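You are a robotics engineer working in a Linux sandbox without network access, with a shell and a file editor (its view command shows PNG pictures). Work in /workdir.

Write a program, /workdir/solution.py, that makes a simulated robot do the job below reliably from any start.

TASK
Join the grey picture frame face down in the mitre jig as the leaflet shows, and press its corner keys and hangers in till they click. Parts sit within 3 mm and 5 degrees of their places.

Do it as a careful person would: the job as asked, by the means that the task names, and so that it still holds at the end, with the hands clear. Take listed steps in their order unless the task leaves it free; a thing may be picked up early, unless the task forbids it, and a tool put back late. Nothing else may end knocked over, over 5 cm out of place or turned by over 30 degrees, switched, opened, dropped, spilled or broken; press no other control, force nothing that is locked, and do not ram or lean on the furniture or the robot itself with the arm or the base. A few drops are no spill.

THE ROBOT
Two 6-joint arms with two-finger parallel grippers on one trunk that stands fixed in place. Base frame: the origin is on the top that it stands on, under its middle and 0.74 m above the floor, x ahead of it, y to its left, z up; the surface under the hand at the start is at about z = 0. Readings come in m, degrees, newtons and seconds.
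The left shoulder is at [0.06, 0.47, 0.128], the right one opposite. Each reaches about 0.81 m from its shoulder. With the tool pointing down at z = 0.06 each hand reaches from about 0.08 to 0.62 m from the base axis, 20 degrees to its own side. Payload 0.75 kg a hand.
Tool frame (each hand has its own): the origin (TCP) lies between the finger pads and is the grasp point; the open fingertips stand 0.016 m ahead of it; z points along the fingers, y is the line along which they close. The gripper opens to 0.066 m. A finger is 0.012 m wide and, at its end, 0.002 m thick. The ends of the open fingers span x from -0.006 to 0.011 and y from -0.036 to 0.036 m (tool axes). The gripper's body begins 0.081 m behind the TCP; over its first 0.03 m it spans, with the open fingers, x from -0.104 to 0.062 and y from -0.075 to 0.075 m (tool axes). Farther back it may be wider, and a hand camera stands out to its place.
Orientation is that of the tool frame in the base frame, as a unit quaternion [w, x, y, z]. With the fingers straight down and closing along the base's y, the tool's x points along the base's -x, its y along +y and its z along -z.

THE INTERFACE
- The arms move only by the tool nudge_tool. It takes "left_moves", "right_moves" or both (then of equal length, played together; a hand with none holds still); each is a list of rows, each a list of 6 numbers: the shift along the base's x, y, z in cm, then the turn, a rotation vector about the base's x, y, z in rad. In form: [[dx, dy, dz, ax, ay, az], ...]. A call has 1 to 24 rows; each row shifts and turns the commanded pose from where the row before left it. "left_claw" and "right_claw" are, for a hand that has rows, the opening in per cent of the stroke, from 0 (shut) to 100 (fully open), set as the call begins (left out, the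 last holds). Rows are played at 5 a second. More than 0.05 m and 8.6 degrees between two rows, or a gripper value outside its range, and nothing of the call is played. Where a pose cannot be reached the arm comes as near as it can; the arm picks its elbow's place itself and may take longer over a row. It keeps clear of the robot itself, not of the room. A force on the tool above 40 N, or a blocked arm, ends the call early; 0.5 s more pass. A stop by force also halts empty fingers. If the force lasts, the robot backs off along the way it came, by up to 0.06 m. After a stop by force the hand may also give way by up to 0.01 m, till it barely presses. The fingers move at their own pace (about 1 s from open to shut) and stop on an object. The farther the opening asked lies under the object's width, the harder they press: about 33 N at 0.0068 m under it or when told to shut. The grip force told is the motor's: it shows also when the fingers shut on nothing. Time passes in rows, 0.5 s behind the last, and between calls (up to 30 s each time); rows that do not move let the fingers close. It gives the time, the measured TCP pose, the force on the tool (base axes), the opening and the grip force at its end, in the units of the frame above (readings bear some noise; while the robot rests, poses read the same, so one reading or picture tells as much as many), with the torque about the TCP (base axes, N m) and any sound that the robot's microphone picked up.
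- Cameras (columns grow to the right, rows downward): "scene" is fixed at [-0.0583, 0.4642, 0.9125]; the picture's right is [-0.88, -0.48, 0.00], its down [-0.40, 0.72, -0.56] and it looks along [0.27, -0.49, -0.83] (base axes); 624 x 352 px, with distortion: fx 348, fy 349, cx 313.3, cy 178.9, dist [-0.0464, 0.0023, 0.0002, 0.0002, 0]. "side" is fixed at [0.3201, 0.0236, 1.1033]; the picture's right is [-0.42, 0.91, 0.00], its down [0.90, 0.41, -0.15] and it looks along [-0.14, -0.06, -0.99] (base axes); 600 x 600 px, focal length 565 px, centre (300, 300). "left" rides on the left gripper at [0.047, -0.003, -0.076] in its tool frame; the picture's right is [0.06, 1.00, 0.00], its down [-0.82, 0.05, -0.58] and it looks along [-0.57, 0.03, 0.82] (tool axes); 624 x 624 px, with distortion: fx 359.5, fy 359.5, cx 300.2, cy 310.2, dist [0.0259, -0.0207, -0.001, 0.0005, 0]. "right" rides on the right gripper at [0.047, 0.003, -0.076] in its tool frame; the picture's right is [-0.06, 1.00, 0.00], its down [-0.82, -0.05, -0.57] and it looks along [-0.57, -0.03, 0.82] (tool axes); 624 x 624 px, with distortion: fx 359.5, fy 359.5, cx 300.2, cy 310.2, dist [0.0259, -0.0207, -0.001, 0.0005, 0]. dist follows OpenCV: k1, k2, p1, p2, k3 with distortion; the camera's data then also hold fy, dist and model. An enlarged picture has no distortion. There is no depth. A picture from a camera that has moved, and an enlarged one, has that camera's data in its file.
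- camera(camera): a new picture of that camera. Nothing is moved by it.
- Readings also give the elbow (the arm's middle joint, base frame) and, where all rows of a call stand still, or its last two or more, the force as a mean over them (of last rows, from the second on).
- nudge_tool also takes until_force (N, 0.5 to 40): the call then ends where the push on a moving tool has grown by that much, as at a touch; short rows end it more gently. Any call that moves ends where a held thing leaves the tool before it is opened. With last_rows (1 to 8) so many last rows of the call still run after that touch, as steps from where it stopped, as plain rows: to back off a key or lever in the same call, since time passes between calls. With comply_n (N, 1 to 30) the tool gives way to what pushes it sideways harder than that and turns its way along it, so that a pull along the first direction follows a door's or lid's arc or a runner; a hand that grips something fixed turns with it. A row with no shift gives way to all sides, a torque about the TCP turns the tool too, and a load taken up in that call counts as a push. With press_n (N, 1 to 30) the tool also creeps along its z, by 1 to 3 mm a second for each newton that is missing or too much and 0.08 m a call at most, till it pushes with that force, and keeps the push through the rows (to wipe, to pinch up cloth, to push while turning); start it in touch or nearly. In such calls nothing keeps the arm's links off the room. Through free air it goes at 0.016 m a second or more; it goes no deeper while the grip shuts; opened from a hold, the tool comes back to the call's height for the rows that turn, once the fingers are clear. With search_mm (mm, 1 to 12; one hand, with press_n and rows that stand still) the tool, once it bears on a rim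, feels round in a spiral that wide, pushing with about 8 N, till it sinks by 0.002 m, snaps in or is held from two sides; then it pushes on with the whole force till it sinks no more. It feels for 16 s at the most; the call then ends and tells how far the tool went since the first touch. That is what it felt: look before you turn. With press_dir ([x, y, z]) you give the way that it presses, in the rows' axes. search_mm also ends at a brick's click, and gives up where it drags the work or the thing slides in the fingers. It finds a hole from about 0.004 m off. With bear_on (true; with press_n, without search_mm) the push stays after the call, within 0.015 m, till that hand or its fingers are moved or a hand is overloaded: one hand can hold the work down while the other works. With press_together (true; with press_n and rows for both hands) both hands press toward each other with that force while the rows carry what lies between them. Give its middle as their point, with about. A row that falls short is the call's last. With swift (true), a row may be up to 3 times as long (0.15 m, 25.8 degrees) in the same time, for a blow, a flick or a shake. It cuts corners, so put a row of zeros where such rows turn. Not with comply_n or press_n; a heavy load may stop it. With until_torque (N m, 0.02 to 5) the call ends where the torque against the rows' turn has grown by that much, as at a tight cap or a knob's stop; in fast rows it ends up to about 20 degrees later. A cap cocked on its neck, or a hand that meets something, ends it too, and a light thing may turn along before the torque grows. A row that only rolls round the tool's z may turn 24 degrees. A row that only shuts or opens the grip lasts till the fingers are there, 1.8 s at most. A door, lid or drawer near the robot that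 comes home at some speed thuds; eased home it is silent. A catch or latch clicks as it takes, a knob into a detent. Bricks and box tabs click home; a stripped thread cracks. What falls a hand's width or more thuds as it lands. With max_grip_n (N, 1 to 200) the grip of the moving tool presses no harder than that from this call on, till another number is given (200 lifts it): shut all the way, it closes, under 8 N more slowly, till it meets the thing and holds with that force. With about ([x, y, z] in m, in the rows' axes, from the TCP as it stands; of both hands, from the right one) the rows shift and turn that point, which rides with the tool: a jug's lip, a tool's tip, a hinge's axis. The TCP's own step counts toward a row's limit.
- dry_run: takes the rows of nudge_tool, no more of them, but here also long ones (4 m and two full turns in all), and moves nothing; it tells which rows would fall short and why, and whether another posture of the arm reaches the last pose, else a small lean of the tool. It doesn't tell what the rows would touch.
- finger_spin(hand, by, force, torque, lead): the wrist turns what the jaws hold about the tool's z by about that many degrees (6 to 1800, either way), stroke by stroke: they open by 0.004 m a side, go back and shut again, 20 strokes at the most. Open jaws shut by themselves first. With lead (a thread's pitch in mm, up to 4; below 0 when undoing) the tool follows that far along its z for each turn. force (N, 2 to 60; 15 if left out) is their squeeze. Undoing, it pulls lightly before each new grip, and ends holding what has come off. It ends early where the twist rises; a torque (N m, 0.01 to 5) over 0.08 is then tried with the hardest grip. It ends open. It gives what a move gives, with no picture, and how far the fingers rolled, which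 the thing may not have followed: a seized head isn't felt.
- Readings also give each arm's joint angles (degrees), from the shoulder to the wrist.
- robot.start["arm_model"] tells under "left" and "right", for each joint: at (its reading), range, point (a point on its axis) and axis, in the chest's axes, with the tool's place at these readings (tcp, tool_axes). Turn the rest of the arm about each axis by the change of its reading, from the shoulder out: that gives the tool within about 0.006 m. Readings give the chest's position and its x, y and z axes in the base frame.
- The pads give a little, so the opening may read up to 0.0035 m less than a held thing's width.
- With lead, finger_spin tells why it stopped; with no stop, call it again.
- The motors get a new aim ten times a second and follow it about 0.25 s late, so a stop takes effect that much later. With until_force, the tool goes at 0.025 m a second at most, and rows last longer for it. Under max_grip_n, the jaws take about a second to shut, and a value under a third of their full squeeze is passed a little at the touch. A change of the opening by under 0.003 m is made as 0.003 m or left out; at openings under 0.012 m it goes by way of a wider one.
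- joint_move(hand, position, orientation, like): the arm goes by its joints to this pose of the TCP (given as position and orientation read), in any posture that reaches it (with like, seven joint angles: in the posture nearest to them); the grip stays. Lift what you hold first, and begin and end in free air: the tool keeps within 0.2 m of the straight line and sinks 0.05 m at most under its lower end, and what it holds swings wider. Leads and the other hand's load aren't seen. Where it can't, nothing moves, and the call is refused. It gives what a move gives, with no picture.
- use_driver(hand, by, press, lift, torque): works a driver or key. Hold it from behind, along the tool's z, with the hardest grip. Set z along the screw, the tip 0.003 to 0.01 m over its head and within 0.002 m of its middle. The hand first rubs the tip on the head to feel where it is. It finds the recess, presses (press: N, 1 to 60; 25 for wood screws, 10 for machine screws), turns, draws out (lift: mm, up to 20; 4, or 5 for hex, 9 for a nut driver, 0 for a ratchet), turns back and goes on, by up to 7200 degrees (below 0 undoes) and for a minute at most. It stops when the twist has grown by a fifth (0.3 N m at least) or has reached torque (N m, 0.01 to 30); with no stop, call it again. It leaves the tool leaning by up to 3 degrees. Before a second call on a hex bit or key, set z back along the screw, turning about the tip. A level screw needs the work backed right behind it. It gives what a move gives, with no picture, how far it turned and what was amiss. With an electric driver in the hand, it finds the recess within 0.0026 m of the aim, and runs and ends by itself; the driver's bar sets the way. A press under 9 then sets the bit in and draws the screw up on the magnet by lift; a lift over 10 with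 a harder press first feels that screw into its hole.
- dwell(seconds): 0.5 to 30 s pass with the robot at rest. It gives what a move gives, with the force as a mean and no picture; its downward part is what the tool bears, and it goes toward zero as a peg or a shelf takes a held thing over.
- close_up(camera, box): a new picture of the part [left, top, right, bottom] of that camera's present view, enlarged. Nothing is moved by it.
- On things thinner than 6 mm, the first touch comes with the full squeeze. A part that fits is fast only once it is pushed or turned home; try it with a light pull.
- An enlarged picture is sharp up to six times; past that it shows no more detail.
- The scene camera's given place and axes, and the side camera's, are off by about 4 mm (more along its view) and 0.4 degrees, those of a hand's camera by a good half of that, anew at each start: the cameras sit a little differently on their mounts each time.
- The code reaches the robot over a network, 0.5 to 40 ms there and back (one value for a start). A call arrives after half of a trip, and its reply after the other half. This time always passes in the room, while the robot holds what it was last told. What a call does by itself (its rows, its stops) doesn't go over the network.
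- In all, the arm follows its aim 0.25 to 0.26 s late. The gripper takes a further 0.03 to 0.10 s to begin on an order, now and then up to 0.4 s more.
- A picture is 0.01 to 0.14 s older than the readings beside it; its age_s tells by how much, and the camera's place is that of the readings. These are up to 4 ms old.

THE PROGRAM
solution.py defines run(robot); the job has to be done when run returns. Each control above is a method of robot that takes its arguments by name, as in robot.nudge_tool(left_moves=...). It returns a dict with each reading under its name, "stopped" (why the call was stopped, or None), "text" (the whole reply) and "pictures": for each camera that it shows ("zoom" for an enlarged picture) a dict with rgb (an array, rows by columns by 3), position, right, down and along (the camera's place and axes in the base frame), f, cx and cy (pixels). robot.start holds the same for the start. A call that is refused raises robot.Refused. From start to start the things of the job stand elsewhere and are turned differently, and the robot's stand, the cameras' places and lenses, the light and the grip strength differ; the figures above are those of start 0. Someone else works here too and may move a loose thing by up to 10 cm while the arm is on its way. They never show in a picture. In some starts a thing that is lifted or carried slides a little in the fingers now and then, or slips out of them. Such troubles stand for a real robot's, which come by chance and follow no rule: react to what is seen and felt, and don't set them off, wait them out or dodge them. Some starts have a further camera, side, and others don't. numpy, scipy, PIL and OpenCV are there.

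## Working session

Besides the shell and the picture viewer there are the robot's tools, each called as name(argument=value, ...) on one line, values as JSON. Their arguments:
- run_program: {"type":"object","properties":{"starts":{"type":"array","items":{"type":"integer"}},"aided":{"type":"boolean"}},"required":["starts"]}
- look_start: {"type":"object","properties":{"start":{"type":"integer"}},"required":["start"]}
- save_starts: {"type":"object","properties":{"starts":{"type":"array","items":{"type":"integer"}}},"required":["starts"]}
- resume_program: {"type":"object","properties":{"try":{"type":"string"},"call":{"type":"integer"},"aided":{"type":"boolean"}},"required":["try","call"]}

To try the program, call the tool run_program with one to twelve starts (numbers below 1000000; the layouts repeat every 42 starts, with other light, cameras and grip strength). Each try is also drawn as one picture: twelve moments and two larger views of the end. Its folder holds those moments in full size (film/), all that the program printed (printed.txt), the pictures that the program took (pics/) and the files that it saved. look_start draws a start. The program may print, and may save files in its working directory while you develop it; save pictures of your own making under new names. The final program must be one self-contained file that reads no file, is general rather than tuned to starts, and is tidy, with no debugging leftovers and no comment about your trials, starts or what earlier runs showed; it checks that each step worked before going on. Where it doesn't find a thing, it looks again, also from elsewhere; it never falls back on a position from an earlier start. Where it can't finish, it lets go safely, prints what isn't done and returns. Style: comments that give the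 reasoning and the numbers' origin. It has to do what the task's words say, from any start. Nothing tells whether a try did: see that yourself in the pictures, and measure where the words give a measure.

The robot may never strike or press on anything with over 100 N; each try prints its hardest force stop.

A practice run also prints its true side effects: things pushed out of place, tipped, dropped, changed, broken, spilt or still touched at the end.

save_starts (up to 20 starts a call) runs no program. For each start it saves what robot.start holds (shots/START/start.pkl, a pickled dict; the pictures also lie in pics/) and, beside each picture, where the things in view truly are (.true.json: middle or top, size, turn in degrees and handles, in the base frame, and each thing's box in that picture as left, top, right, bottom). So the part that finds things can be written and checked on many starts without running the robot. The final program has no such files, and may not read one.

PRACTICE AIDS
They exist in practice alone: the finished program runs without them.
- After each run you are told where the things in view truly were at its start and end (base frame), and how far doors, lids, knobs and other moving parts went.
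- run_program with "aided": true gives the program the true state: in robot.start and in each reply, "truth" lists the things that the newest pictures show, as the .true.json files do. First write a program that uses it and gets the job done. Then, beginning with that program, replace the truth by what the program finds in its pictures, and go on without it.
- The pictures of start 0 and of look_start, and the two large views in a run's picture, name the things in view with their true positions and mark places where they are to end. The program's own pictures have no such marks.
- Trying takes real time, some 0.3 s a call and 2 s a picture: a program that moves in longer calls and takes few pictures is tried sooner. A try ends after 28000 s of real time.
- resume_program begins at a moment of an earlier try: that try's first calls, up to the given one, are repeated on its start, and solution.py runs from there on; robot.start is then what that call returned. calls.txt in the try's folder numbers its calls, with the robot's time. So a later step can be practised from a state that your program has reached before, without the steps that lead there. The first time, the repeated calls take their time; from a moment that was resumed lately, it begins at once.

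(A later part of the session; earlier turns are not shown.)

View /workdir/dev/m.png

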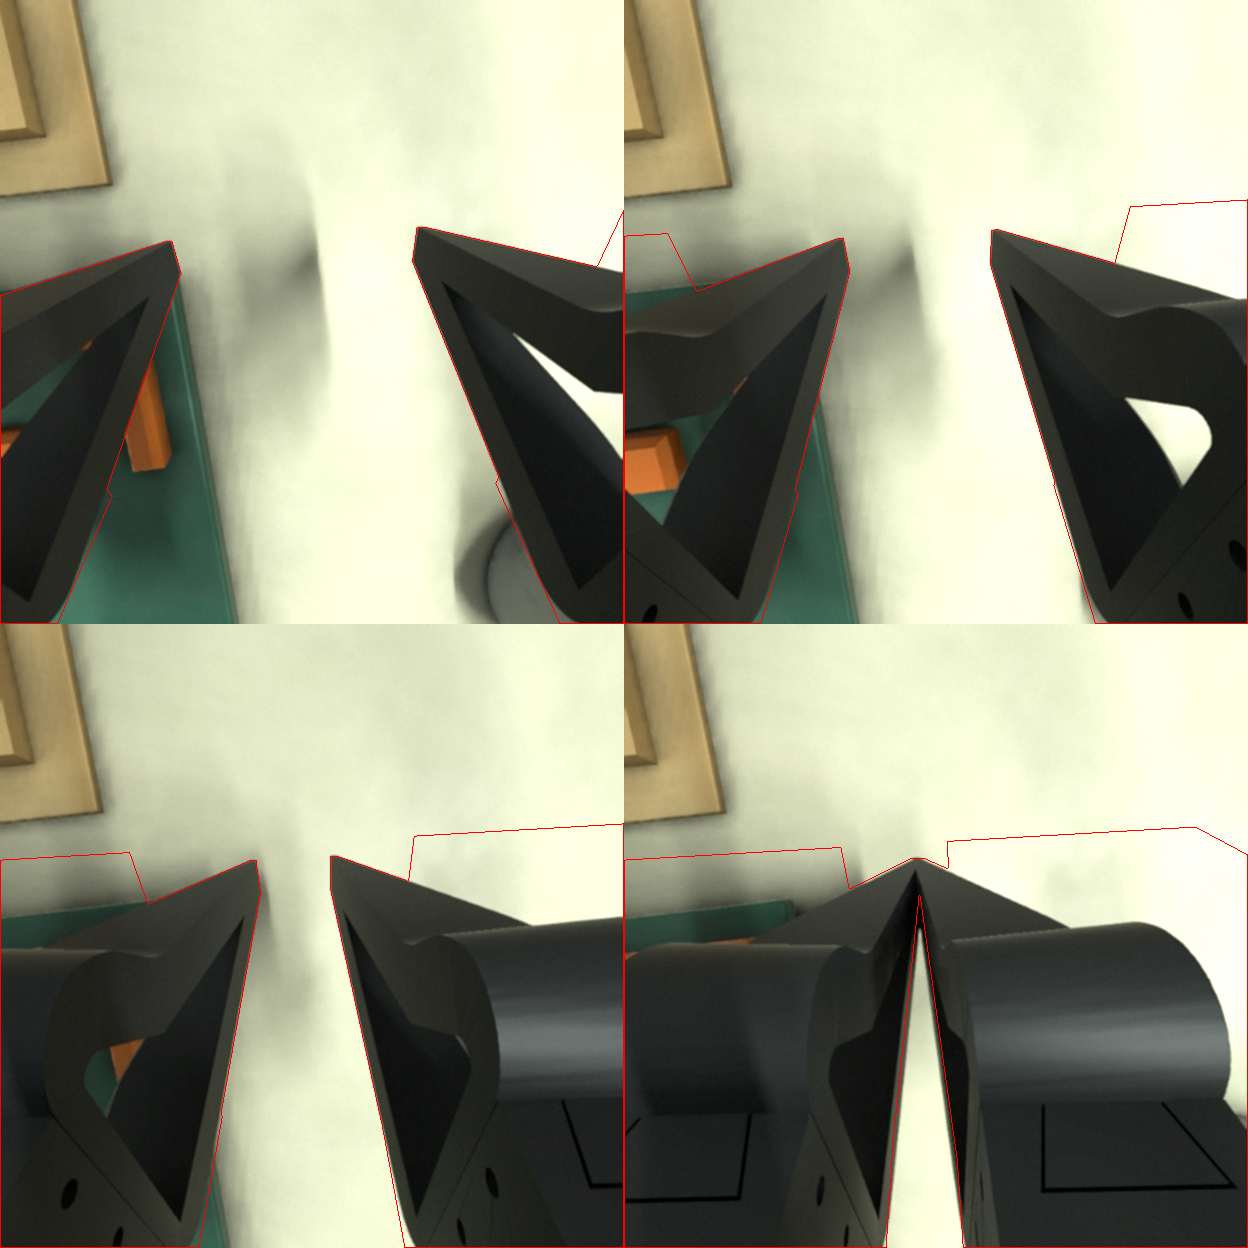

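```bash
cd /workdir; ls; ls src dev runs; wc -l src/*; cat src/10_geometry.py src/20_shapes.py
```

```text
dev
pics
runs
shots
solution.py
src
src_old
start0
dev:
__pycache__
dbg.py
jigviews.pkl
k.txt
kin.pkl
lib0.py
m.png
m2.png
m3.png
mont.py
rect.py
s1.png
s2.png
sheet.py
t_cal.py
t_fin.py
t_fin2.py
t_fin3.py
t_fin4.py
t_fin5.py
t_fr.py
t_fr2.py
t_jig.py
t_jig2.py
t_k4.py
t_kin.py
t_kin2.py
t_kin3.py
t_obs.py
t_parts.py
t_parts2.py
tab.py
tune.py

runs:
002_start1
005_start1
006_start1
007_start0
007_start2
007_start5
008_start9
009_start3
009_start4

src:
10_geometry.py
20_shapes.py
25_models.py
30_vision.py
40_chain.py
   94 src/10_geometry.py
   88 src/20_shapes.py
   81 src/25_models.py
  144 src/30_vision.py
   60 src/40_chain.py
  467 total
import itertools

import cv2
import numpy as np
from scipy.linalg import block_diag
from scipy.spatial import ConvexHull
from scipy.spatial.transform import Rotation

MM = 1e-3
DEG = np.pi / 180
X, Y, Z = np.eye(3)


class Trouble(Exception):
    """A step did not work; the job looks again and takes it up from what it finds."""


# ----------------------------------------------------------------------------- rigid motions
# A pose is a 4 x 4 matrix. A small change of it is (shift, rotation vector) in its own frame.

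def norm(v):
    return np.linalg.norm(v, axis=-1)


def unit(v):
    return v / norm(v)[..., None]


def rot(vector):
    return cv2.Rodrigues(np.asarray(vector, float))[0]


def about(axis, angles):
    """Rotation matrices about one axis, for an array of angles."""
    K, angles = skew(axis), np.asarray(angles)[..., None, None]
    return np.eye(3) + np.sin(angles) * K + (1 - np.cos(angles)) * (K @ K)


def rotvec(matrix):
    return Rotation.from_matrix(matrix[:3, :3]).as_rotvec()


def angle(matrix):
    return np.arccos(np.clip((np.trace(matrix[:3, :3]) - 1) / 2, -1, 1))


def pose(position=(0, 0, 0), rotation=np.eye(3)):
    T = np.zeros(np.broadcast_shapes(np.shape(position)[:-1], rotation.shape[:-2]) + (4, 4))
    T[..., :3, :3], T[..., :3, 3], T[..., 3, 3] = rotation, position, 1
    return T


def placed(x, y, z, yaw=0):
    """A level pose, from millimetres and degrees."""
    return pose(np.array([x, y, z]) * MM, about(Z, yaw * DEG))


def inv(T):
    return pose(-T[:3, :3].T @ T[:3, 3], T[:3, :3].T)


def apply(T, points):
    points = np.asarray(points)
    return points @ T[..., :3, :3].swapaxes(-1, -2) + (T[..., None, :3, 3] if T.ndim > 2 else T[:3, 3])


def shifted(T, shift):
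    return pose(T[..., :3, 3] + shift, T[..., :3, :3])


def motion(change):
    return pose(change[:3], rot(change[3:]))


def difference(T, reference):
    """The change that takes reference to T."""
    D = inv(reference) @ T
    return np.r_[D[:3, 3], rotvec(D)]


def skew(v):
    return np.array([[0, -v[2], v[1]], [v[2], 0, -v[0]], [-v[1], v[0], 0]])


def adjoint(T):
    """Carries a small change from T's own frame to the frame that T is given in."""
    R = T[:3, :3]
    return np.block([[R, skew(T[:3, 3]) @ R], [np.zeros((3, 3)), R]])


def spread(shift, turn, frame=np.eye(4)):
    """Covariance of a pose that is unsure by so many mm and degrees along and about frame's axes."""
    A = adjoint(frame) * np.r_[np.ones(3) * shift * MM, np.ones(3) * turn * DEG]
    return A @ A.T


# ----------------------------------------------------------------------------- shapes

class Shape:
    """A union of convex solids (in mm), with points strung along its edges to match to pictures.

    The bulk solids hide things and are in the way like the others, but their edges aren't used."""

    def __init__(self, solids, spacing, holes=(), bulk=()):
        self.solids = [np.asarray(s, float) * MM for s in (*solids, *bulk)]
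        self.faces, rows = [], []
        for index, corners in enumerate(self.solids):
            hull = ConvexHull(corners)
            self.faces.append(np.unique(hull.equations.round(7), axis=0))
            for i, j in ((i, j) for i, near in enumerate(hull.neighbors) for j in near if i < j):
                n1, n2 = hull.equations[[i, j], :3]
                if n1 @ n2 < 0.9999 and index < len(solids):
                    a, b = corners[np.intersect1d(hull.simplices[i], hull.simplices[j])]
                    count = max(1, round(norm(b - a) / (spacing * MM)))
                    rows += [[*(a + (b - a) * (k + 0.5) / count), *unit(b - a), *n1, *n2]
                             for k in range(count)]
        self.planes = np.vstack(self.faces)
        self.first = np.cumsum([0] + [len(f) for f in self.faces[:-1]])
        self.corners = np.vstack(self.solids)
        self.middle = (self.corners.min(0) + self.corners.max(0)) / 2
        self.radius = norm(self.corners - self.middle).max()
        self.holes = np.reshape([place for place, _ in holes], (-1, 3)) * MM
        rows = np.array(rows)
        rims = [[(x + radius * np.cos(a)) * MM, (y + radius * np.sin(a)) * MM, z * MM,
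                 -np.sin(a), np.cos(a), 0, *Z, *Z]
                for (x, y, z), radius in holes for a in np.arange(20) * np.pi / 10]
        rows = np.vstack([rows[self._real_edges(rows)], *rims])
        self.points, self.tangents, self.n1, self.n2 = np.split(rows, 4, axis=1)
        # The facets that stand for a round surface show only where they form the outline.
        self.smooth = (self.n1 * self.n2).sum(1) > np.cos(25 * DEG)
        self.smooth[len(rows) - len(rims):] = False

    def _real_edges(self, rows):
        """Drops edge points buried in another solid, and seams where two solids lie flush."""
        points, tangents, n1, n2 = np.split(rows, 4, axis=1)
        keep = self.distance(points) > -0.01 * MM
        for own, other in ((n1, n2), (n2, n1)):
            onward = np.cross(tangents, own)
            beyond = points + 0.3 * MM * onward * np.sign((onward * other).sum(1))[:, None]
            keep &= ~((self.distance(beyond - 0.01 * MM * own) < 0)
                      & (self.distance(beyond + 0.01 * MM * own) > 0))
        once = np.unique(points.round(5), axis=0, return_index=True)[1]
        return keep & np.isin(np.arange(len(rows)), once)

    def distance(self, points):
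        """Signed distance from the surface; beside an edge it errs on the near side."""
        heights = points @ self.planes[:, :3].T + self.planes[:, 3]
        return np.maximum.reduceat(heights, self.first, axis=-1).min(-1)

    def hides(self, eye, points, margin=-0.05 * MM):
        """Which points have the shape, grown by margin, between themselves and the eye."""
        sight = points - eye
        hidden = norm(np.cross(unit(sight), self.middle - eye)) < self.radius + 2 * MM
        if hidden.any():
            height = self.planes[:, :3] @ eye + self.planes[:, 3] - margin
            slope = sight[hidden] @ self.planes[:, :3].T + 1e-12
            crossing = -height / slope
            enter = np.maximum.reduceat(np.where(slope < 0, crossing, 0), self.first, axis=1)
            leave = np.minimum.reduceat(np.where(slope > 0, crossing, 1), self.first, axis=1)
            hidden[hidden] = (np.maximum(enter, 0) < np.minimum(leave, 1)).any(1)
        return hidden


def box(x, y, z):
    return list(itertools.product(x, y, z))


def prism(outline, z):
    return [(x, y, h) for x, y in outline for h in z]


def turned(x, y, profile):
    """A round solid about a vertical line; profile lists (radius, z)."""
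    return [(x + r * np.cos(a), y + r * np.sin(a), z)
            for r, z in profile for a in np.arange(16) * np.pi / 8]


def rounded(width, depth, r):
    """The outline of a rectangle from the origin, with round corners."""
    centres = (width - r, depth - r), (r, depth - r), (r, r), (width - r, r)
    return [(x + r * np.cos(a), y + r * np.sin(a))
            for k, (x, y) in enumerate(centres) for a in (k + np.arange(5) / 4) * np.pi / 2]
```

```bash
cd /workdir; cat src/25_models.py src/30_vision.py src/40_chain.py
```

```text
# ----------------------------------------------------------------------------- the things
# All sizes are in mm, measured by fitting these shapes to enlarged pictures of the things.

SIGNS = list(itertools.product((1, -1), (1, -1)))


def moulding(length, drilled):
    """x runs along it, y towards the rebate, and z = 0 is its back, where the holes are."""
    def mitred(y0, y1):
        return [(s * (length / 2 - 14 - y), y) for s in (1, -1) for y in (y0, y1)]
    holes = [((s * (length / 2 - 36), -3, 0), 3.75) for s in (1, -1)]
    holes += [((s * 16, -3, 0), 2.7) for s in (1, -1) if drilled]
    return Shape([prism(mitred(-14, 8), (-20, 0)), prism(mitred(8, 14), (-20, -8))], 2.5, holes)


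def stop(x, y, top):
    """One of the jig's orange stops; its chamfer leads a moulding in from 2.5 mm off."""
    (x0, x1), (y0, y1) = sorted(x), sorted(y)
    return box(x, y, (14, top - 4)) + box((x0 + 2.5, x1 - 2.5), (y0 + 2.5, y1 - 2.5), (top,))


JIG = Shape([s for a, b in SIGNS for s in (stop((a * 90.4, a * 102.4), (b * 70.4, b * 132.4), 27),
                                           stop((a * 40.4, a * 90.4), (b * 120.4, b * 132.4), 27),
                                           stop((a * 39.4, a * 61.4), (b * 69.4, b * 91.4), 24))],
            3, bulk=[box((-115, 115), (-145, 145), (0, 14))])

# The leaflet's steps 2 to 5: name, shape, and place in the jig, with the long edge outward.
MOULDINGS = [("drilled long moulding", moulding(240, True), placed(76, 0, 34, 90)),
             ("plain long moulding", moulding(240, False), placed(-76, 0, 34, -90)),
             ("drilled short moulding", moulding(180, True), placed(0, 106, 34, 180)),
             ("plain short moulding", moulding(180, False), placed(0, -106, 34, 0))]

# A key's origin is its outer corner, a hanger's its middle; z = 0 rests on the frame's back.
# The key's edges are bevelled, so its outline is that of a body 0.45 mm thinner each way.
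KEY_PINS, HANGER_PINS = np.array([(32, 7, 0), (7, 32, 0)]), np.array([(16, 0, 0), (-16, 0, 0)])
KEY = Shape([prism(rounded(39, 14, 3.75), (0.45, 8.55)), prism(rounded(14, 39, 3.75), (0.45, 8.55)),
             *(turned(x, y, [(3.45, 0.45), (3.45, -6.2), (2.5, -8.7)]) for x, y, _ in KEY_PINS)], 1.3)
HANGER = Shape([box((-21, 21), (-4.8, 4.8), (6.25, 8.3)),
                *(box((s * 21, s * 11.2), (-4.8, 4.8), (0, 6.25)) for s in (1, -1)),
                *(turned(x, y, [(2.4, 0), (2.4, -6.1), (1.3, -8.6)]) for x, y, _ in HANGER_PINS)], 1.2)

MOULDING_BOARD = Shape([box((-135, 135), (-125, 125), (0, 6))], 4)
KEY_BLOCKS, HANGER_BLOCKS = list(itertools.product((8, -72), (57.5, -38))), [(80.5, 55), (80.5, -40)]
FITTINGS_BOARD = Shape(
    [box((-115, 115), (-100, 100), (0, 6)),
     *(box((x - 24, x + 24), (y - 24, y + 24), (6, 17)) for x, y in KEY_BLOCKS),
     *(box((x - 7, x + 7), (y - 24, y + 24), (6, 17)) for x, y in HANGER_BLOCKS)], 3,
    [*(((x + s, y + s, 17), 4.2) for x, y in KEY_BLOCKS for s in (12.5, -12.5)),
     *(((x, y + s, 17), 3.2) for x, y in HANGER_BLOCKS for s in (16, -16))])

# The leaflet's origin is the middle of its foot; it leans back by 30 degrees.
LEAFLET = Shape([[(x + back, y, z) for x, z in ((0, 1), (152, 265)) for back in (0, 2) for y in (-210, 210)]], 6)
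PLINTH = Shape([box((-70, 70), (-70, 70), (0, 24))], 4)

# The robot's own standing parts, in the base frame: the camera pole's foot and the arms' bases.
STANDS = Shape([turned(0, 0, [(55, 0), (55, 45), (35, 130)]),
                *(turned(60, y, profile) for y in (470, -470)
                  for profile in ([(110, 0), (110, 15)], [(65, 0), (65, 190)]))], 20)

# The hand's frame has the tool's axes, and its origin midway between the two fingertips.
TIP = placed(3, 0, 16)
STROKE = 66 * MM


def finger(side):
    """A wedge, 10 mm wide at its tip; side is the sign of its y."""
    def section(back):
        return box((-5 - 0.357 * back, 5 + 0.196 * back),
                   (side * 0.098 * back, side * (1.66 + 0.448 * back)), (-back,))
    return section(0) + section(66), box((-28, 29), (side * 6, side * 33), (-52, -84))


def fingers(opening):
    return [np.add(solid, (0, side * opening / MM / 2, 0)) for side in (1, -1) for solid in finger(side)]


# The rest of the hand: the fingers' rail, the camera, the housing opposite it, and the wrist.
HAND_BODY = [box((-30, 28), (-75, 75), (-97, -118)), box((35, 59), (-14, 14), (-84, -110)),
             box((-107, -30), (-24, 24), (-108, -150)), box((-38, 32), (-35, 35), (-118, -240))]


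# ----------------------------------------------------------------------------- pictures

# Brightness, red over green and green over blue. Taken of logarithms, a shadow only shifts the
# first, and a colour cast only shifts the other two.
TONES = np.float32([[1 / 3, 1 / 3, 1 / 3], [1, -1, 0], [0, 1, -1]])


class View:
    """A picture, freed of lens distortion."""

    def __init__(self, picture):
        rgb = picture["rgb"]
        self.f = picture["f"]
        self.centre = np.array([picture["cx"], picture["cy"]]) - 0.5
        self.valid = np.ones(rgb.shape[:2], np.uint8)
        if "dist" in picture:
            given, wanted = (np.array([[self.f, 0, self.centre[0]], [0, fy, self.centre[1]], [0, 0, 1]])
                             for fy in (picture["fy"], self.f))
            maps = cv2.initUndistortRectifyMap(given, np.asarray(picture["dist"]), None, wanted,
                                               rgb.shape[1::-1], cv2.CV_32FC1)
            rgb = cv2.remap(rgb, *maps, cv2.INTER_CUBIC, borderMode=cv2.BORDER_REPLICATE)
            self.valid = cv2.remap(self.valid, *maps, cv2.INTER_NEAREST)
        self.rgb = rgb
        axes = np.array([picture["right"], picture["down"], picture["along"]]).T
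        self.pose = pose(picture["position"], Rotation.from_matrix(axes).as_matrix())
        self.soft = cv2.GaussianBlur(rgb.astype(np.float32), (0, 0), 0.7) + 8
        self.tones = cv2.transform(np.log(self.soft), TONES)

    def project(self, points):
        """Pixels of points given in the camera's frame."""
        return points[..., :2] / np.maximum(points[..., 2:], 1e-3) * self.f + self.centre

    def rays(self, pixels):
        flat = (np.asarray(pixels, float) - self.centre) / self.f
        return np.concatenate([flat, np.ones_like(flat[..., :1])], -1)

    def shows(self, pixels):
        return sample(self.valid, pixels[:, None], cv2.INTER_NEAREST)[:, 0] > 0

    def silhouette(self, solids, T, grow=0):
        """The pixels covered by convex solids that stand at T in the camera's frame."""
        image = np.zeros_like(self.valid)
        for corners in solids:
            points = apply(T, corners)
            points = points[points[:, 2] > 0.005]
            if len(points) > 2:
                outline = cv2.convexHull((self.project(points) * 8).round().astype(np.int32))
                cv2.fillConvexPoly(image, outline, 1, shift=3)
        return cv2.dilate(image, np.ones((2 * grow + 1,) * 2)) > 0


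def sample(image, pixels, how=cv2.INTER_LINEAR, border=cv2.BORDER_CONSTANT):
    return cv2.remap(image, pixels.astype(np.float32), None, how, borderMode=border)


def visible_edges(view, shape, T, covers=(), outline=False):
    """The edge points of shape, at T in the camera's frame, that the picture should show.

    Gives their numbers, their pixels, and the edges' normals in the picture, pointing outward."""
    eye = inv(T)[:3, 3]
    sight = unit(eye - shape.points)
    f1, f2 = (sight * shape.n1).sum(1), (sight * shape.n2).sum(1)
    rim = f1 * f2 < 0
    index = np.flatnonzero((np.maximum(f1, f2) > 0.02) & (rim | ~(shape.smooth | outline)))
    if len(index):
        points = apply(T, shape.points[index])
        index = index[(points[:, 2] > 0.02) & view.shows(view.project(points))]
    index = index[~shape.hides(eye, shape.points[index])]
    for other, place in covers:
        relative = inv(place) @ T
        index = index[~other.hides(apply(relative, eye), apply(relative, shape.points[index]))]
    across = unit(np.cross(shape.tangents[index], sight[index]))
    across *= np.where((across * (shape.n1 + shape.n2)[index]).sum(1) < 0, -1, 1)[:, None]
    if outline:
        beside = shape.points[index] + 0.4 * MM * across
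        free = ~shape.hides(eye, eye + 2 * (beside - eye))
        index, across = index[free], across[free]
    pixels, ahead, outside = (view.project(apply(T, shape.points[index] + 1e-5 * step))
                              for step in (0, shape.tangents[index], across))
    normals = unit((ahead - pixels)[:, ::-1] * [1, -1] + 1e-12)
    normals *= np.where((normals * (outside - pixels)).sum(1) < 0, -1, 1)[:, None]
    return index, pixels, normals


def edge_candidates(view, pixels, normals, reach, mask):
    """Offsets and weights of the picture's edges along each normal.

    With a mask, only steps from inside it to outside it count."""
    steps = np.arange(-reach - 1, reach + 2, dtype=float)
    line = pixels[:, None] + steps[:, None] * normals[:, None]
    sideways = (normals[:, ::-1] * [1, -1])[:, None]
    profile = sum(sample(view.soft if mask is None else mask, line + s * sideways,
                         border=cv2.BORDER_REPLICATE) for s in (-1.5, 0, 1.5)) / 3
    slope = np.gradient(profile, axis=1)
    if mask is None:
        # Hue counts double: shadows have none. 0.012 a pixel is about three times the grain.
        strength = np.sqrt((((slope / profile) @ TONES.T) ** 2) @ np.float32([1, 4, 4])) / 0.012
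        # An edge lies where the plain values change fastest, not their logarithms.
        steep = strength * profile.mean(2)
    else:
        steep = strength = np.maximum(-slope, 0) / 0.02
    before, here, after, strength = steep[:, :-2], steep[:, 1:-1], steep[:, 2:], strength[:, 1:-1]
    peak = (here > before) & (here >= after) & (strength > 1)
    peak &= sample(view.valid, line[:, 1:-1], cv2.INTER_NEAREST) > 0
    offsets = steps[1:-1] + 0.5 * (after - before) / np.maximum(2 * here - before - after, 1e-6) * peak
    weights = peak * strength ** 2 / (strength ** 2 + 9)
    best = np.argsort(-weights, axis=1)[:, :6]
    return np.take_along_axis(offsets, best, 1), np.take_along_axis(weights, best, 1)


class Fit:
    """A shape's pose in the camera's frame, its covariance, and how well the edges agree."""

    def __init__(self, T, cov, score=0.0, count=0, info=np.zeros((6, 6))):
        self.T, self.cov, self.score, self.count, self.info = T, cov, score, count, info


def fit_edges(view, shape, prior, cov, widths=(4, 2, 1), covers=(), mask=None, start=None):
    """Moves shape from its prior pose onto the picture's edges, in ever narrower bands (pixels)."""
    T, stiffness = prior if start is None else start, np.linalg.inv(cov)
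    for width in widths:
        index, pixels, normals = visible_edges(view, shape, T, covers, mask is not None)
        if len(index) < 8:
            return Fit(T, cov)
        offsets, weights = edge_candidates(view, pixels, normals, int(3 * width + 2), mask)
        points = shape.points[index]
        inside = apply(T, points)
        pull = np.c_[normals, -(normals * inside[:, :2]).sum(1) / inside[:, 2]] * view.f / inside[:, 2:]
        pull = pull @ T[:3, :3]
        J = np.c_[pull, np.cross(points, pull)]
        # Neighbouring points err alike, so all of them count as some sixty independent ones.
        trust = min(1, 60 / len(index)) / (0.25 + 0.1 * width ** 2)
        away, change = difference(T, prior), np.zeros(6)
        for _ in range(6):
            match = weights * np.exp(-0.5 * ((offsets - (J @ change)[:, None]) / width) ** 2)
            total = match.sum(1) + 1e-9
            goal = (match * offsets).sum(1) / total
            weighted = J.T * (trust * total / (total + 0.15))
            info = weighted @ J
            change = np.linalg.solve(info + stiffness, weighted @ goal - stiffness @ away)
        T = T @ motion(change)
    return Fit(T, np.linalg.inv(info + stiffness), match.max(1).mean(), len(index), info)


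# ----------------------------------------------------------------------------- an arm's geometry

class Chain:
    """Waist, shoulder, elbow and a three-axis wrist, sized from the robot's own description.

    The left arm is the right one's mirror image; here the angles of both count the same way."""

    def __init__(self, start, side):
        model = start["arm_model"][side]
        _, shoulder, _, elbow, _, wrist, _ = np.array(model["point"])
        self.shoulder = shoulder + start["chest position"]
        self.upper, self.fore = norm(elbow - shoulder), norm(wrist - elbow)
        self.hand = norm(model["tcp"] - wrist)
        # The upper arm is cranked: at a reading of zero it leans forward by this much.
        outward = np.cross(model["axis"][1], Z) @ (elbow - shoulder)
        self.crank = np.arctan2(outward, (elbow - shoulder)[2]) - model["at"][1] * DEG
        self.limits = np.delete(model["range"], 2, axis=0) * DEG

    def links(self, q):
        """The tool's pose at joint angles q (one set or many), the elbow's place and the wrist's."""
        waist = about(Z, q[..., 0])
        elbow = self.shoulder + (waist @ about(Y, q[..., 1] + self.crank))[..., 2] * self.upper
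        forearm = waist @ about(Y, q[..., 1] + q[..., 2])
        wrist = elbow + forearm[..., 2] * self.fore
        R = forearm @ about(Z, q[..., 3]) @ about(Y, q[..., 4]) @ about(Z, q[..., 5])
        return pose(wrist + R[..., 2] * self.hand, R), elbow, wrist

    def forward(self, q):
        return self.links(q)[0]

    def jacobian(self, q):
        """The change of the tool's pose, in its own frame, for a turn of each joint."""
        T = self.forward(q)
        return np.array([difference(U, T) for U in self.forward(q + 1e-5 * np.eye(6))]).T / 1e-5

    def joints(self, T):
        """The elbow-up angles for a tool pose (or many); the arm is straight if it's too far."""
        x, y, z = np.moveaxis(T[..., :3, 3] - T[..., :3, 2] * self.hand - self.shoulder, -1, 0)
        bend = np.arccos(np.clip((x * x + y * y + z * z - self.upper ** 2 - self.fore ** 2)
                                 / (2 * self.upper * self.fore), -1, 1))
        lean = np.arctan2(np.hypot(x, y), z) - np.arctan2(self.fore * np.sin(bend),
                                                          self.upper + self.fore * np.cos(bend))
        waist = np.arctan2(y, x)
        W = (about(Z, waist) @ about(Y, lean + bend)).swapaxes(-1, -2) @ T[..., :3, :3]
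        return np.stack([waist, lean - self.crank, bend + self.crank, np.arctan2(W[..., 1, 2], W[..., 0, 2]),
                         np.arccos(np.clip(W[..., 2, 2], -1, 1)), np.arctan2(W[..., 2, 1], -W[..., 2, 0])], -1)

    def leverage(self, q):
        """How far (m) the arm's weight hangs out from the shoulder, the elbow and two wrist axes."""
        T, elbow, wrist = self.links(q)
        outward = about(Z, q[..., 0])[..., 0]
        forearm = about(Z, q[..., 0]) @ about(Y, q[..., 1] + q[..., 2])
        pitch_axis = (forearm @ about(Z, q[..., 3]))[..., 1]
        hang = 0.09 * T[..., :3, 2]
        turning = np.cross(hang, -Z)
        return np.stack([((wrist + hang / 2 - self.shoulder) * outward).sum(-1),
                         ((wrist + hang / 2 - elbow) * outward).sum(-1),
                         (turning * forearm[..., 2]).sum(-1), (turning * pitch_axis).sum(-1)], -1)
```

```bash
cd /workdir; cat dev/lib0.py dev/dbg.py dev/tab.py dev/t_cal.py dev/t_fin4.py; cat solution.py
```

```text
import numpy as np, json, pickle
from scipy.spatial.transform import Rotation as Rot
R0=np.diag([-1.,1,-1])
def rv(v): return Rot.from_rotvec(v).as_matrix()
def lg(R): return Rot.from_matrix(R).as_rotvec()
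def Rz(d): return rv([0,0,np.radians(d)])
def Ry(d): return rv([0,np.radians(d),0])
def Rx(d): return rv([np.radians(d),0,0])
def q2R(q): return Rot.from_quat([q[1],q[2],q[3],q[0]]).as_matrix()
class Rec:
    def __init__(s,robot):
        s.r=robot; s.n=0; s.last=robot.start; s.f=open('log.jsonl','w'); s.w('start',{},robot.start)
        s.cmd={h:s.pose(h) for h in('left','right')}
    def w(s,name,kw,r):
        d={k:v for k,v in r.items() if k not in('pictures',)}
        s.f.write(json.dumps(dict(n=s.n,name=name,kw=kw,r=d,cmd=getattr(s,'cmd',None)),default=lambda o:o.tolist())+'\n'); s.f.flush()
    def call(s,name,**kw):
        r=getattr(s.r,name)(**kw); s.n+=1; s.w(name,kw,r)
        if 'left_position' in r: s.last=r
        return r
    def pose(s,h): return np.array(s.last[h+'_position']),q2R(s.last[h+'_orientation'])
    def go(s,h,p,R=None,claw=None,step=0.03,hold=2,**kw):
        p0,Rc=s.cmd[h]; R=Rc if R is None else R; p=np.array(p,float)
        d=p-p0; w=lg(R@Rc.T)
        n=int(max(1,np.ceil(np.linalg.norm(d)/step),np.ceil(np.linalg.norm(w)/0.13)))
        rows=[[*map(float,d/n*100),*map(float,w/n)]]*n+[[0.]*6]*hold
        s.cmd[h]=(p,R)
        while rows:
            a={h+'_moves':rows[:24]}; rows=rows[24:]
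            if claw is not None: a[h+'_claw']=claw
            r=s.call('nudge_tool',**a,**kw)
            if r['stopped']: print('STOP',r['stopped']); break
        pm,Rm=s.pose(h)
        say(s.n,h,'cmd',np.round(p*1e3,1),'err',np.round((pm-p)*1e3,1),np.round(np.degrees(lg(Rm@R.T)),2),'F',s.last[h+'_contact_force'],'op',s.last[h+'_opening'],'t',s.last['time_s'])
        return r
    def pic(s,c): return s.call('camera',camera=c)['pictures'][c]
    def zoom(s,c,box): return s.call('close_up',camera=c,box=[int(b) for b in box])['pictures']['zoom']
    def zoom_at(s,c,P,half):
        p=s.r.start['pictures'][c]
        q=np.array([p['right'],p['down'],p['along']])@(np.array(P)-p['position']); u=q[:2]/q[2]*p['f']+[p['cx'],p['cy']]
        return s.zoom(c,[u[0]-half,u[1]-half,u[0]+half,u[1]+half])
import cv2,os
def _pic(s,name,r):
    for c,p in r['pictures'].items():
        os.makedirs('my',exist_ok=True)
        cv2.imwrite(f'my/{s.n:04d}_{c}.png',p['rgb'][:,:,::-1],[cv2.IMWRITE_PNG_COMPRESSION,1]); json.dump({k:v for k,v in p.items() if k!='rgb'},open(f'my/{s.n:04d}_{c}.json','w'),default=lambda o:o.tolist())
_w=Rec.w
def w(s,name,kw,r): _w(s,name,kw,r); _pic(s,name,r)
Rec.w=w
def say(*a):
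    with open('say.txt','a') as f: print(*a,file=f)
import json,cv2,numpy as np,glob,os
def loadpic(f):
    p=json.load(open(f[:-4]+'.json')); p={k:(np.array(v) if isinstance(v,list) else v) for k,v in p.items()}
    p['rgb']=cv2.imread(f)[:,:,::-1].copy(); return p
def source(upto=99):
    return ''.join(open(f).read() for f in sorted(glob.glob('/workdir/src/*.py')) if int(os.path.basename(f)[:2])<=upto)
def draw(ns,view,items,sc=1,crop=None,gain=1.3,text=''):
    im=np.clip(view.rgb[:,:,::-1]*float(gain),0,255).astype('u1')
    x0,y0=0,0
    if crop is not None:
        x0,y0,x1,y1=[int(c) for c in crop]; im=cv2.copyMakeBorder(im,400,400,400,400,0)[y0+400:y1+400,x0+400:x1+400]
    im=cv2.resize(im,None,fx=sc,fy=sc,interpolation=cv2.INTER_CUBIC)
    cols=[(0,0,255),(255,0,255),(255,255,0),(0,255,0),(0,255,255),(255,0,0)]
    for k,it in enumerate(items):
        shape,T=it[:2]; cov=it[2] if len(it)>2 else ()
        idx,px,n=ns['visible_edges'](view,shape,T,cov)
        for u in (px-[x0,y0]+0.5)*sc-0.5: cv2.circle(im,(int(round(u[0]*16)),int(round(u[1]*16))),10,cols[k%6],-1,cv2.LINE_AA,4)
    if text: cv2.putText(im,text,(4,16),0,0.5,(0,255,255),1)
    return im
def sheet(ims,n,out='/workdir/dev/m.png'):
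    H=max(i.shape[0] for i in ims);W=max(i.shape[1] for i in ims)
    ims=[cv2.copyMakeBorder(i,0,H-i.shape[0],0,W-i.shape[1],0) for i in ims]
    while len(ims)%n: ims.append(ims[0]*0)
    cv2.imwrite(out,np.vstack([np.hstack(ims[i:i+n]) for i in range(0,len(ims),n)]))
import json,glob,pickle,sys,os
def truth(s):
    T=[]
    for f in sorted(glob.glob(f'/workdir/shots/{s}/pics/*.true.json')):
        for t in json.load(open(f))['things']:
            if not any(u['name']==t['name'] and u['centre']==t['centre'] for u in T): T.append(t)
    return sorted(T,key=lambda t:t['name'])
if __name__=='__main__':
  for s in map(int,sys.argv[1:]):
    st=pickle.load(open(f'/workdir/shots/{s}/start.pkl','rb'))
    print('==',s,list(st['pictures']),st['left_position'],st['right_position'], st['chest position'], st['arm_model']['left']['point'][1], 'scene',st['pictures']['scene']['position'])
    for t in truth(s): print('   %-24s'%t['name'],t['centre'],t['size'],t['yaw'],t['tilt'])
from dbg import *
exec(source(40)); np.set_printoptions(precision=2,suppress=True,linewidth=190)
import pickle,time
def tool(r,h):
    q=r[h+'_orientation']; return pose(r[h+'_position'],Rotation.from_quat([*q[1:],q[0]]).as_matrix())
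MOUNT={'left':pose(np.array([47,-2.8,-76])*MM,rot(np.array([-28.08,-26.44,83.63])*DEG)),'right':pose(np.array([47,2.8,-76])*MM,rot(np.array([-26.88,-28.54,90.22])*DEG))}
if __name__=='__main__':
  for s in(0,2,5):
    d=f'/workdir/runs/007_start{s}/'; L=[json.loads(l) for l in open(d+'log.jsonl')]
    for h in('left','right'):
        ch=Chain(L[0]['r'],h); A=[];B=[]
        for x in L:
            if 'left_position' in x['r']:
                last=x['r']; q=ch.joints(tool(last,h)); B.append(q/DEG-np.delete(last[h+'_joint angles'],2)*([-1,1,1,-1,1,-1] if h=='left' else 1))
            elif x['kw'].get('camera')==h and x['name']=='camera':
                p=json.load(open(d+'my/%04d_%s.json'%(x['n'],h))); C=pose(p['position'],np.array([p['right'],p['down'],p['along']]).T); M=inv(tool(last,h))@C; A.append(np.r_[M[:3,3]/MM,rotvec(M)/DEG])
        print(s,h,len(A),np.mean(A,0),np.std(A,0),'q',np.mean(B,0),np.std(B,0))
  print(p, ch.crank/DEG,ch.upper,ch.fore,ch.hand)
  ims=[]
  d='/workdir/runs/008_start9/my/'
  for n,w in((6,66),(12,40),(18,20),(27,0)):
    v=View(loadpic(d+'%04d_right.png'%n)); T=inv(shifted(MOUNT['right'],np.array([-.3,1.47,1.3])*MM))@TIP
    m=v.silhouette([f*MM for f in fingers(w*MM)],T); im=np.clip(v.rgb[:,:,::-1]*1.6,0,255).astype('u1'); cs,_=cv2.findContours(m.astype('u1'),cv2.RETR_LIST,cv2.CHAIN_APPROX_NONE); cv2.drawContours(im,cs,-1,(0,0,255)); ims.append(im)
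  sheet(ims,2)
from t_fin3 import *
import pickle
from tune import tune
def fingers(p,w):
    S=[]
    for s in(1,-1):
        k=66/46
        tip=[(x,y,16) for x in(p['x0'],p['x1']) for y in(0,p['t'])]
        base=[(p['x0']-p['a']*66,p['g']*66,-50),(p['x0']-p['a']*66,p['t']+p['o']*66,-50),(p['x1']+p['b']*66,p['g']*66,-50),(p['x1']+p['b']*66,p['t']+p['o']*66,-50)]
        S.append([(x,s*(y+w/2),z) for x,y,z in tip+base])
    return Shape(S,1.0)
PF=dict(x0=-2,x1=8,t=1.5,a=.357,b=.21,g=.1,o=.44)
def prep(v):
    v.valid[:, :]=0; v.valid[180:420,110:490]=1; return v
def fit(v,sh,h):
    T0=inv(MOUNT[h]); cov=spread(3*MM,0.3*DEG,MOUNT[h])
    m=cv2.GaussianBlur(np.clip((np.log(70)-v.tones[...,0])*2,0,1).astype('f4'),(0,0),1)
    f=fit_edges(v,sh,T0,cov,(10,6,3),mask=m); return fit_edges(v,sh,T0,cov,(2,1,1),start=f.T)
if __name__=='__main__':
  sh=fingers(PF,66); ims=[]
  for h in MOUNT:
    A=[]
    for s in range(60):
        v=prep(View(loadpic(f'/workdir/shots/{s}/pics/000_{h}.png'))); f=fit(v,sh,h); M=inv(f.T)
        A.append([*(M[:3,3]-MOUNT[h][:3,3])/MM,*rotvec(M@inv(MOUNT[h]))/DEG,f.score])
        if s<3: ims.append(draw(globals(),v,[(sh,f.T)],1.5,(100,170,500,430),2))
    A=np.array(A); print(h,A.mean(0),A.std(0),A[:,-1].min())
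  sheet(ims,3)
import sys; sys.path.insert(0,'/workdir/dev')
from lib0 import Rec,say,R0,Rz,Ry
import dbg
exec(dbg.source(40))
def run(robot):
    s=Rec(robot); rng=np.random.default_rng(1)
    H=('left','right'); ch={h:Chain(robot.start,h) for h in H}
    q={h:np.array(robot.start[h+'_joint angles'])[ch[h].used]*DEG for h in H}
    def to(goal,n=1,hold=0):
        a={}
        for h in H:
            rows=[]; T=ch[h].forward(q[h])[0]
            for k in range(1,n+1):
                U=ch[h].forward(q[h]+(goal[h]-q[h])*k/n)[0]
                rows.append([*map(float,(U[:3,3]-T[:3,3])*100),*map(float,rotvec(U[:3,:3]@T[:3,:3].T))]); T=U
            a[h+'_moves']=rows+[[0.]*6]*hold; q[h]=goal[h]
        s.cmd={h:q[h] for h in H}
        s.call('nudge_tool',**a)
    for P in ({'left':(0.3,0.3,0.13),'right':(0.3,-0.3,0.13)},{'left':(0.25,-0.03,0.15),'right':(0.4,-0.3,0.13)},{'left':(0.3,0.3,0.13),'right':(0.25,0.03,0.15)}):
        base={h:ch[h].solve(pose(P[h],R0),q[h])[0] for h in H}
        to(base,20)
        for t in(0.5,0.5,1,2,5): s.call('dwell',seconds=t)
        for k in range(40):
            goal={}
            for h in H:
                d=np.exp(rng.uniform(np.log(0.1),np.log(2.5),6))*DEG*[.6,.6,.8,1.3,1.3,1.3]
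                sg=np.where(rng.uniform(size=6)<0.5-(q[h]-base[h])/(8*DEG),1,-1)
                goal[h]=q[h]+d*sg*(rng.uniform(size=6)<0.8)
            to(goal,2)
            if k%5==4: s.call('dwell',seconds=0.5); s.call('dwell',seconds=2)
```

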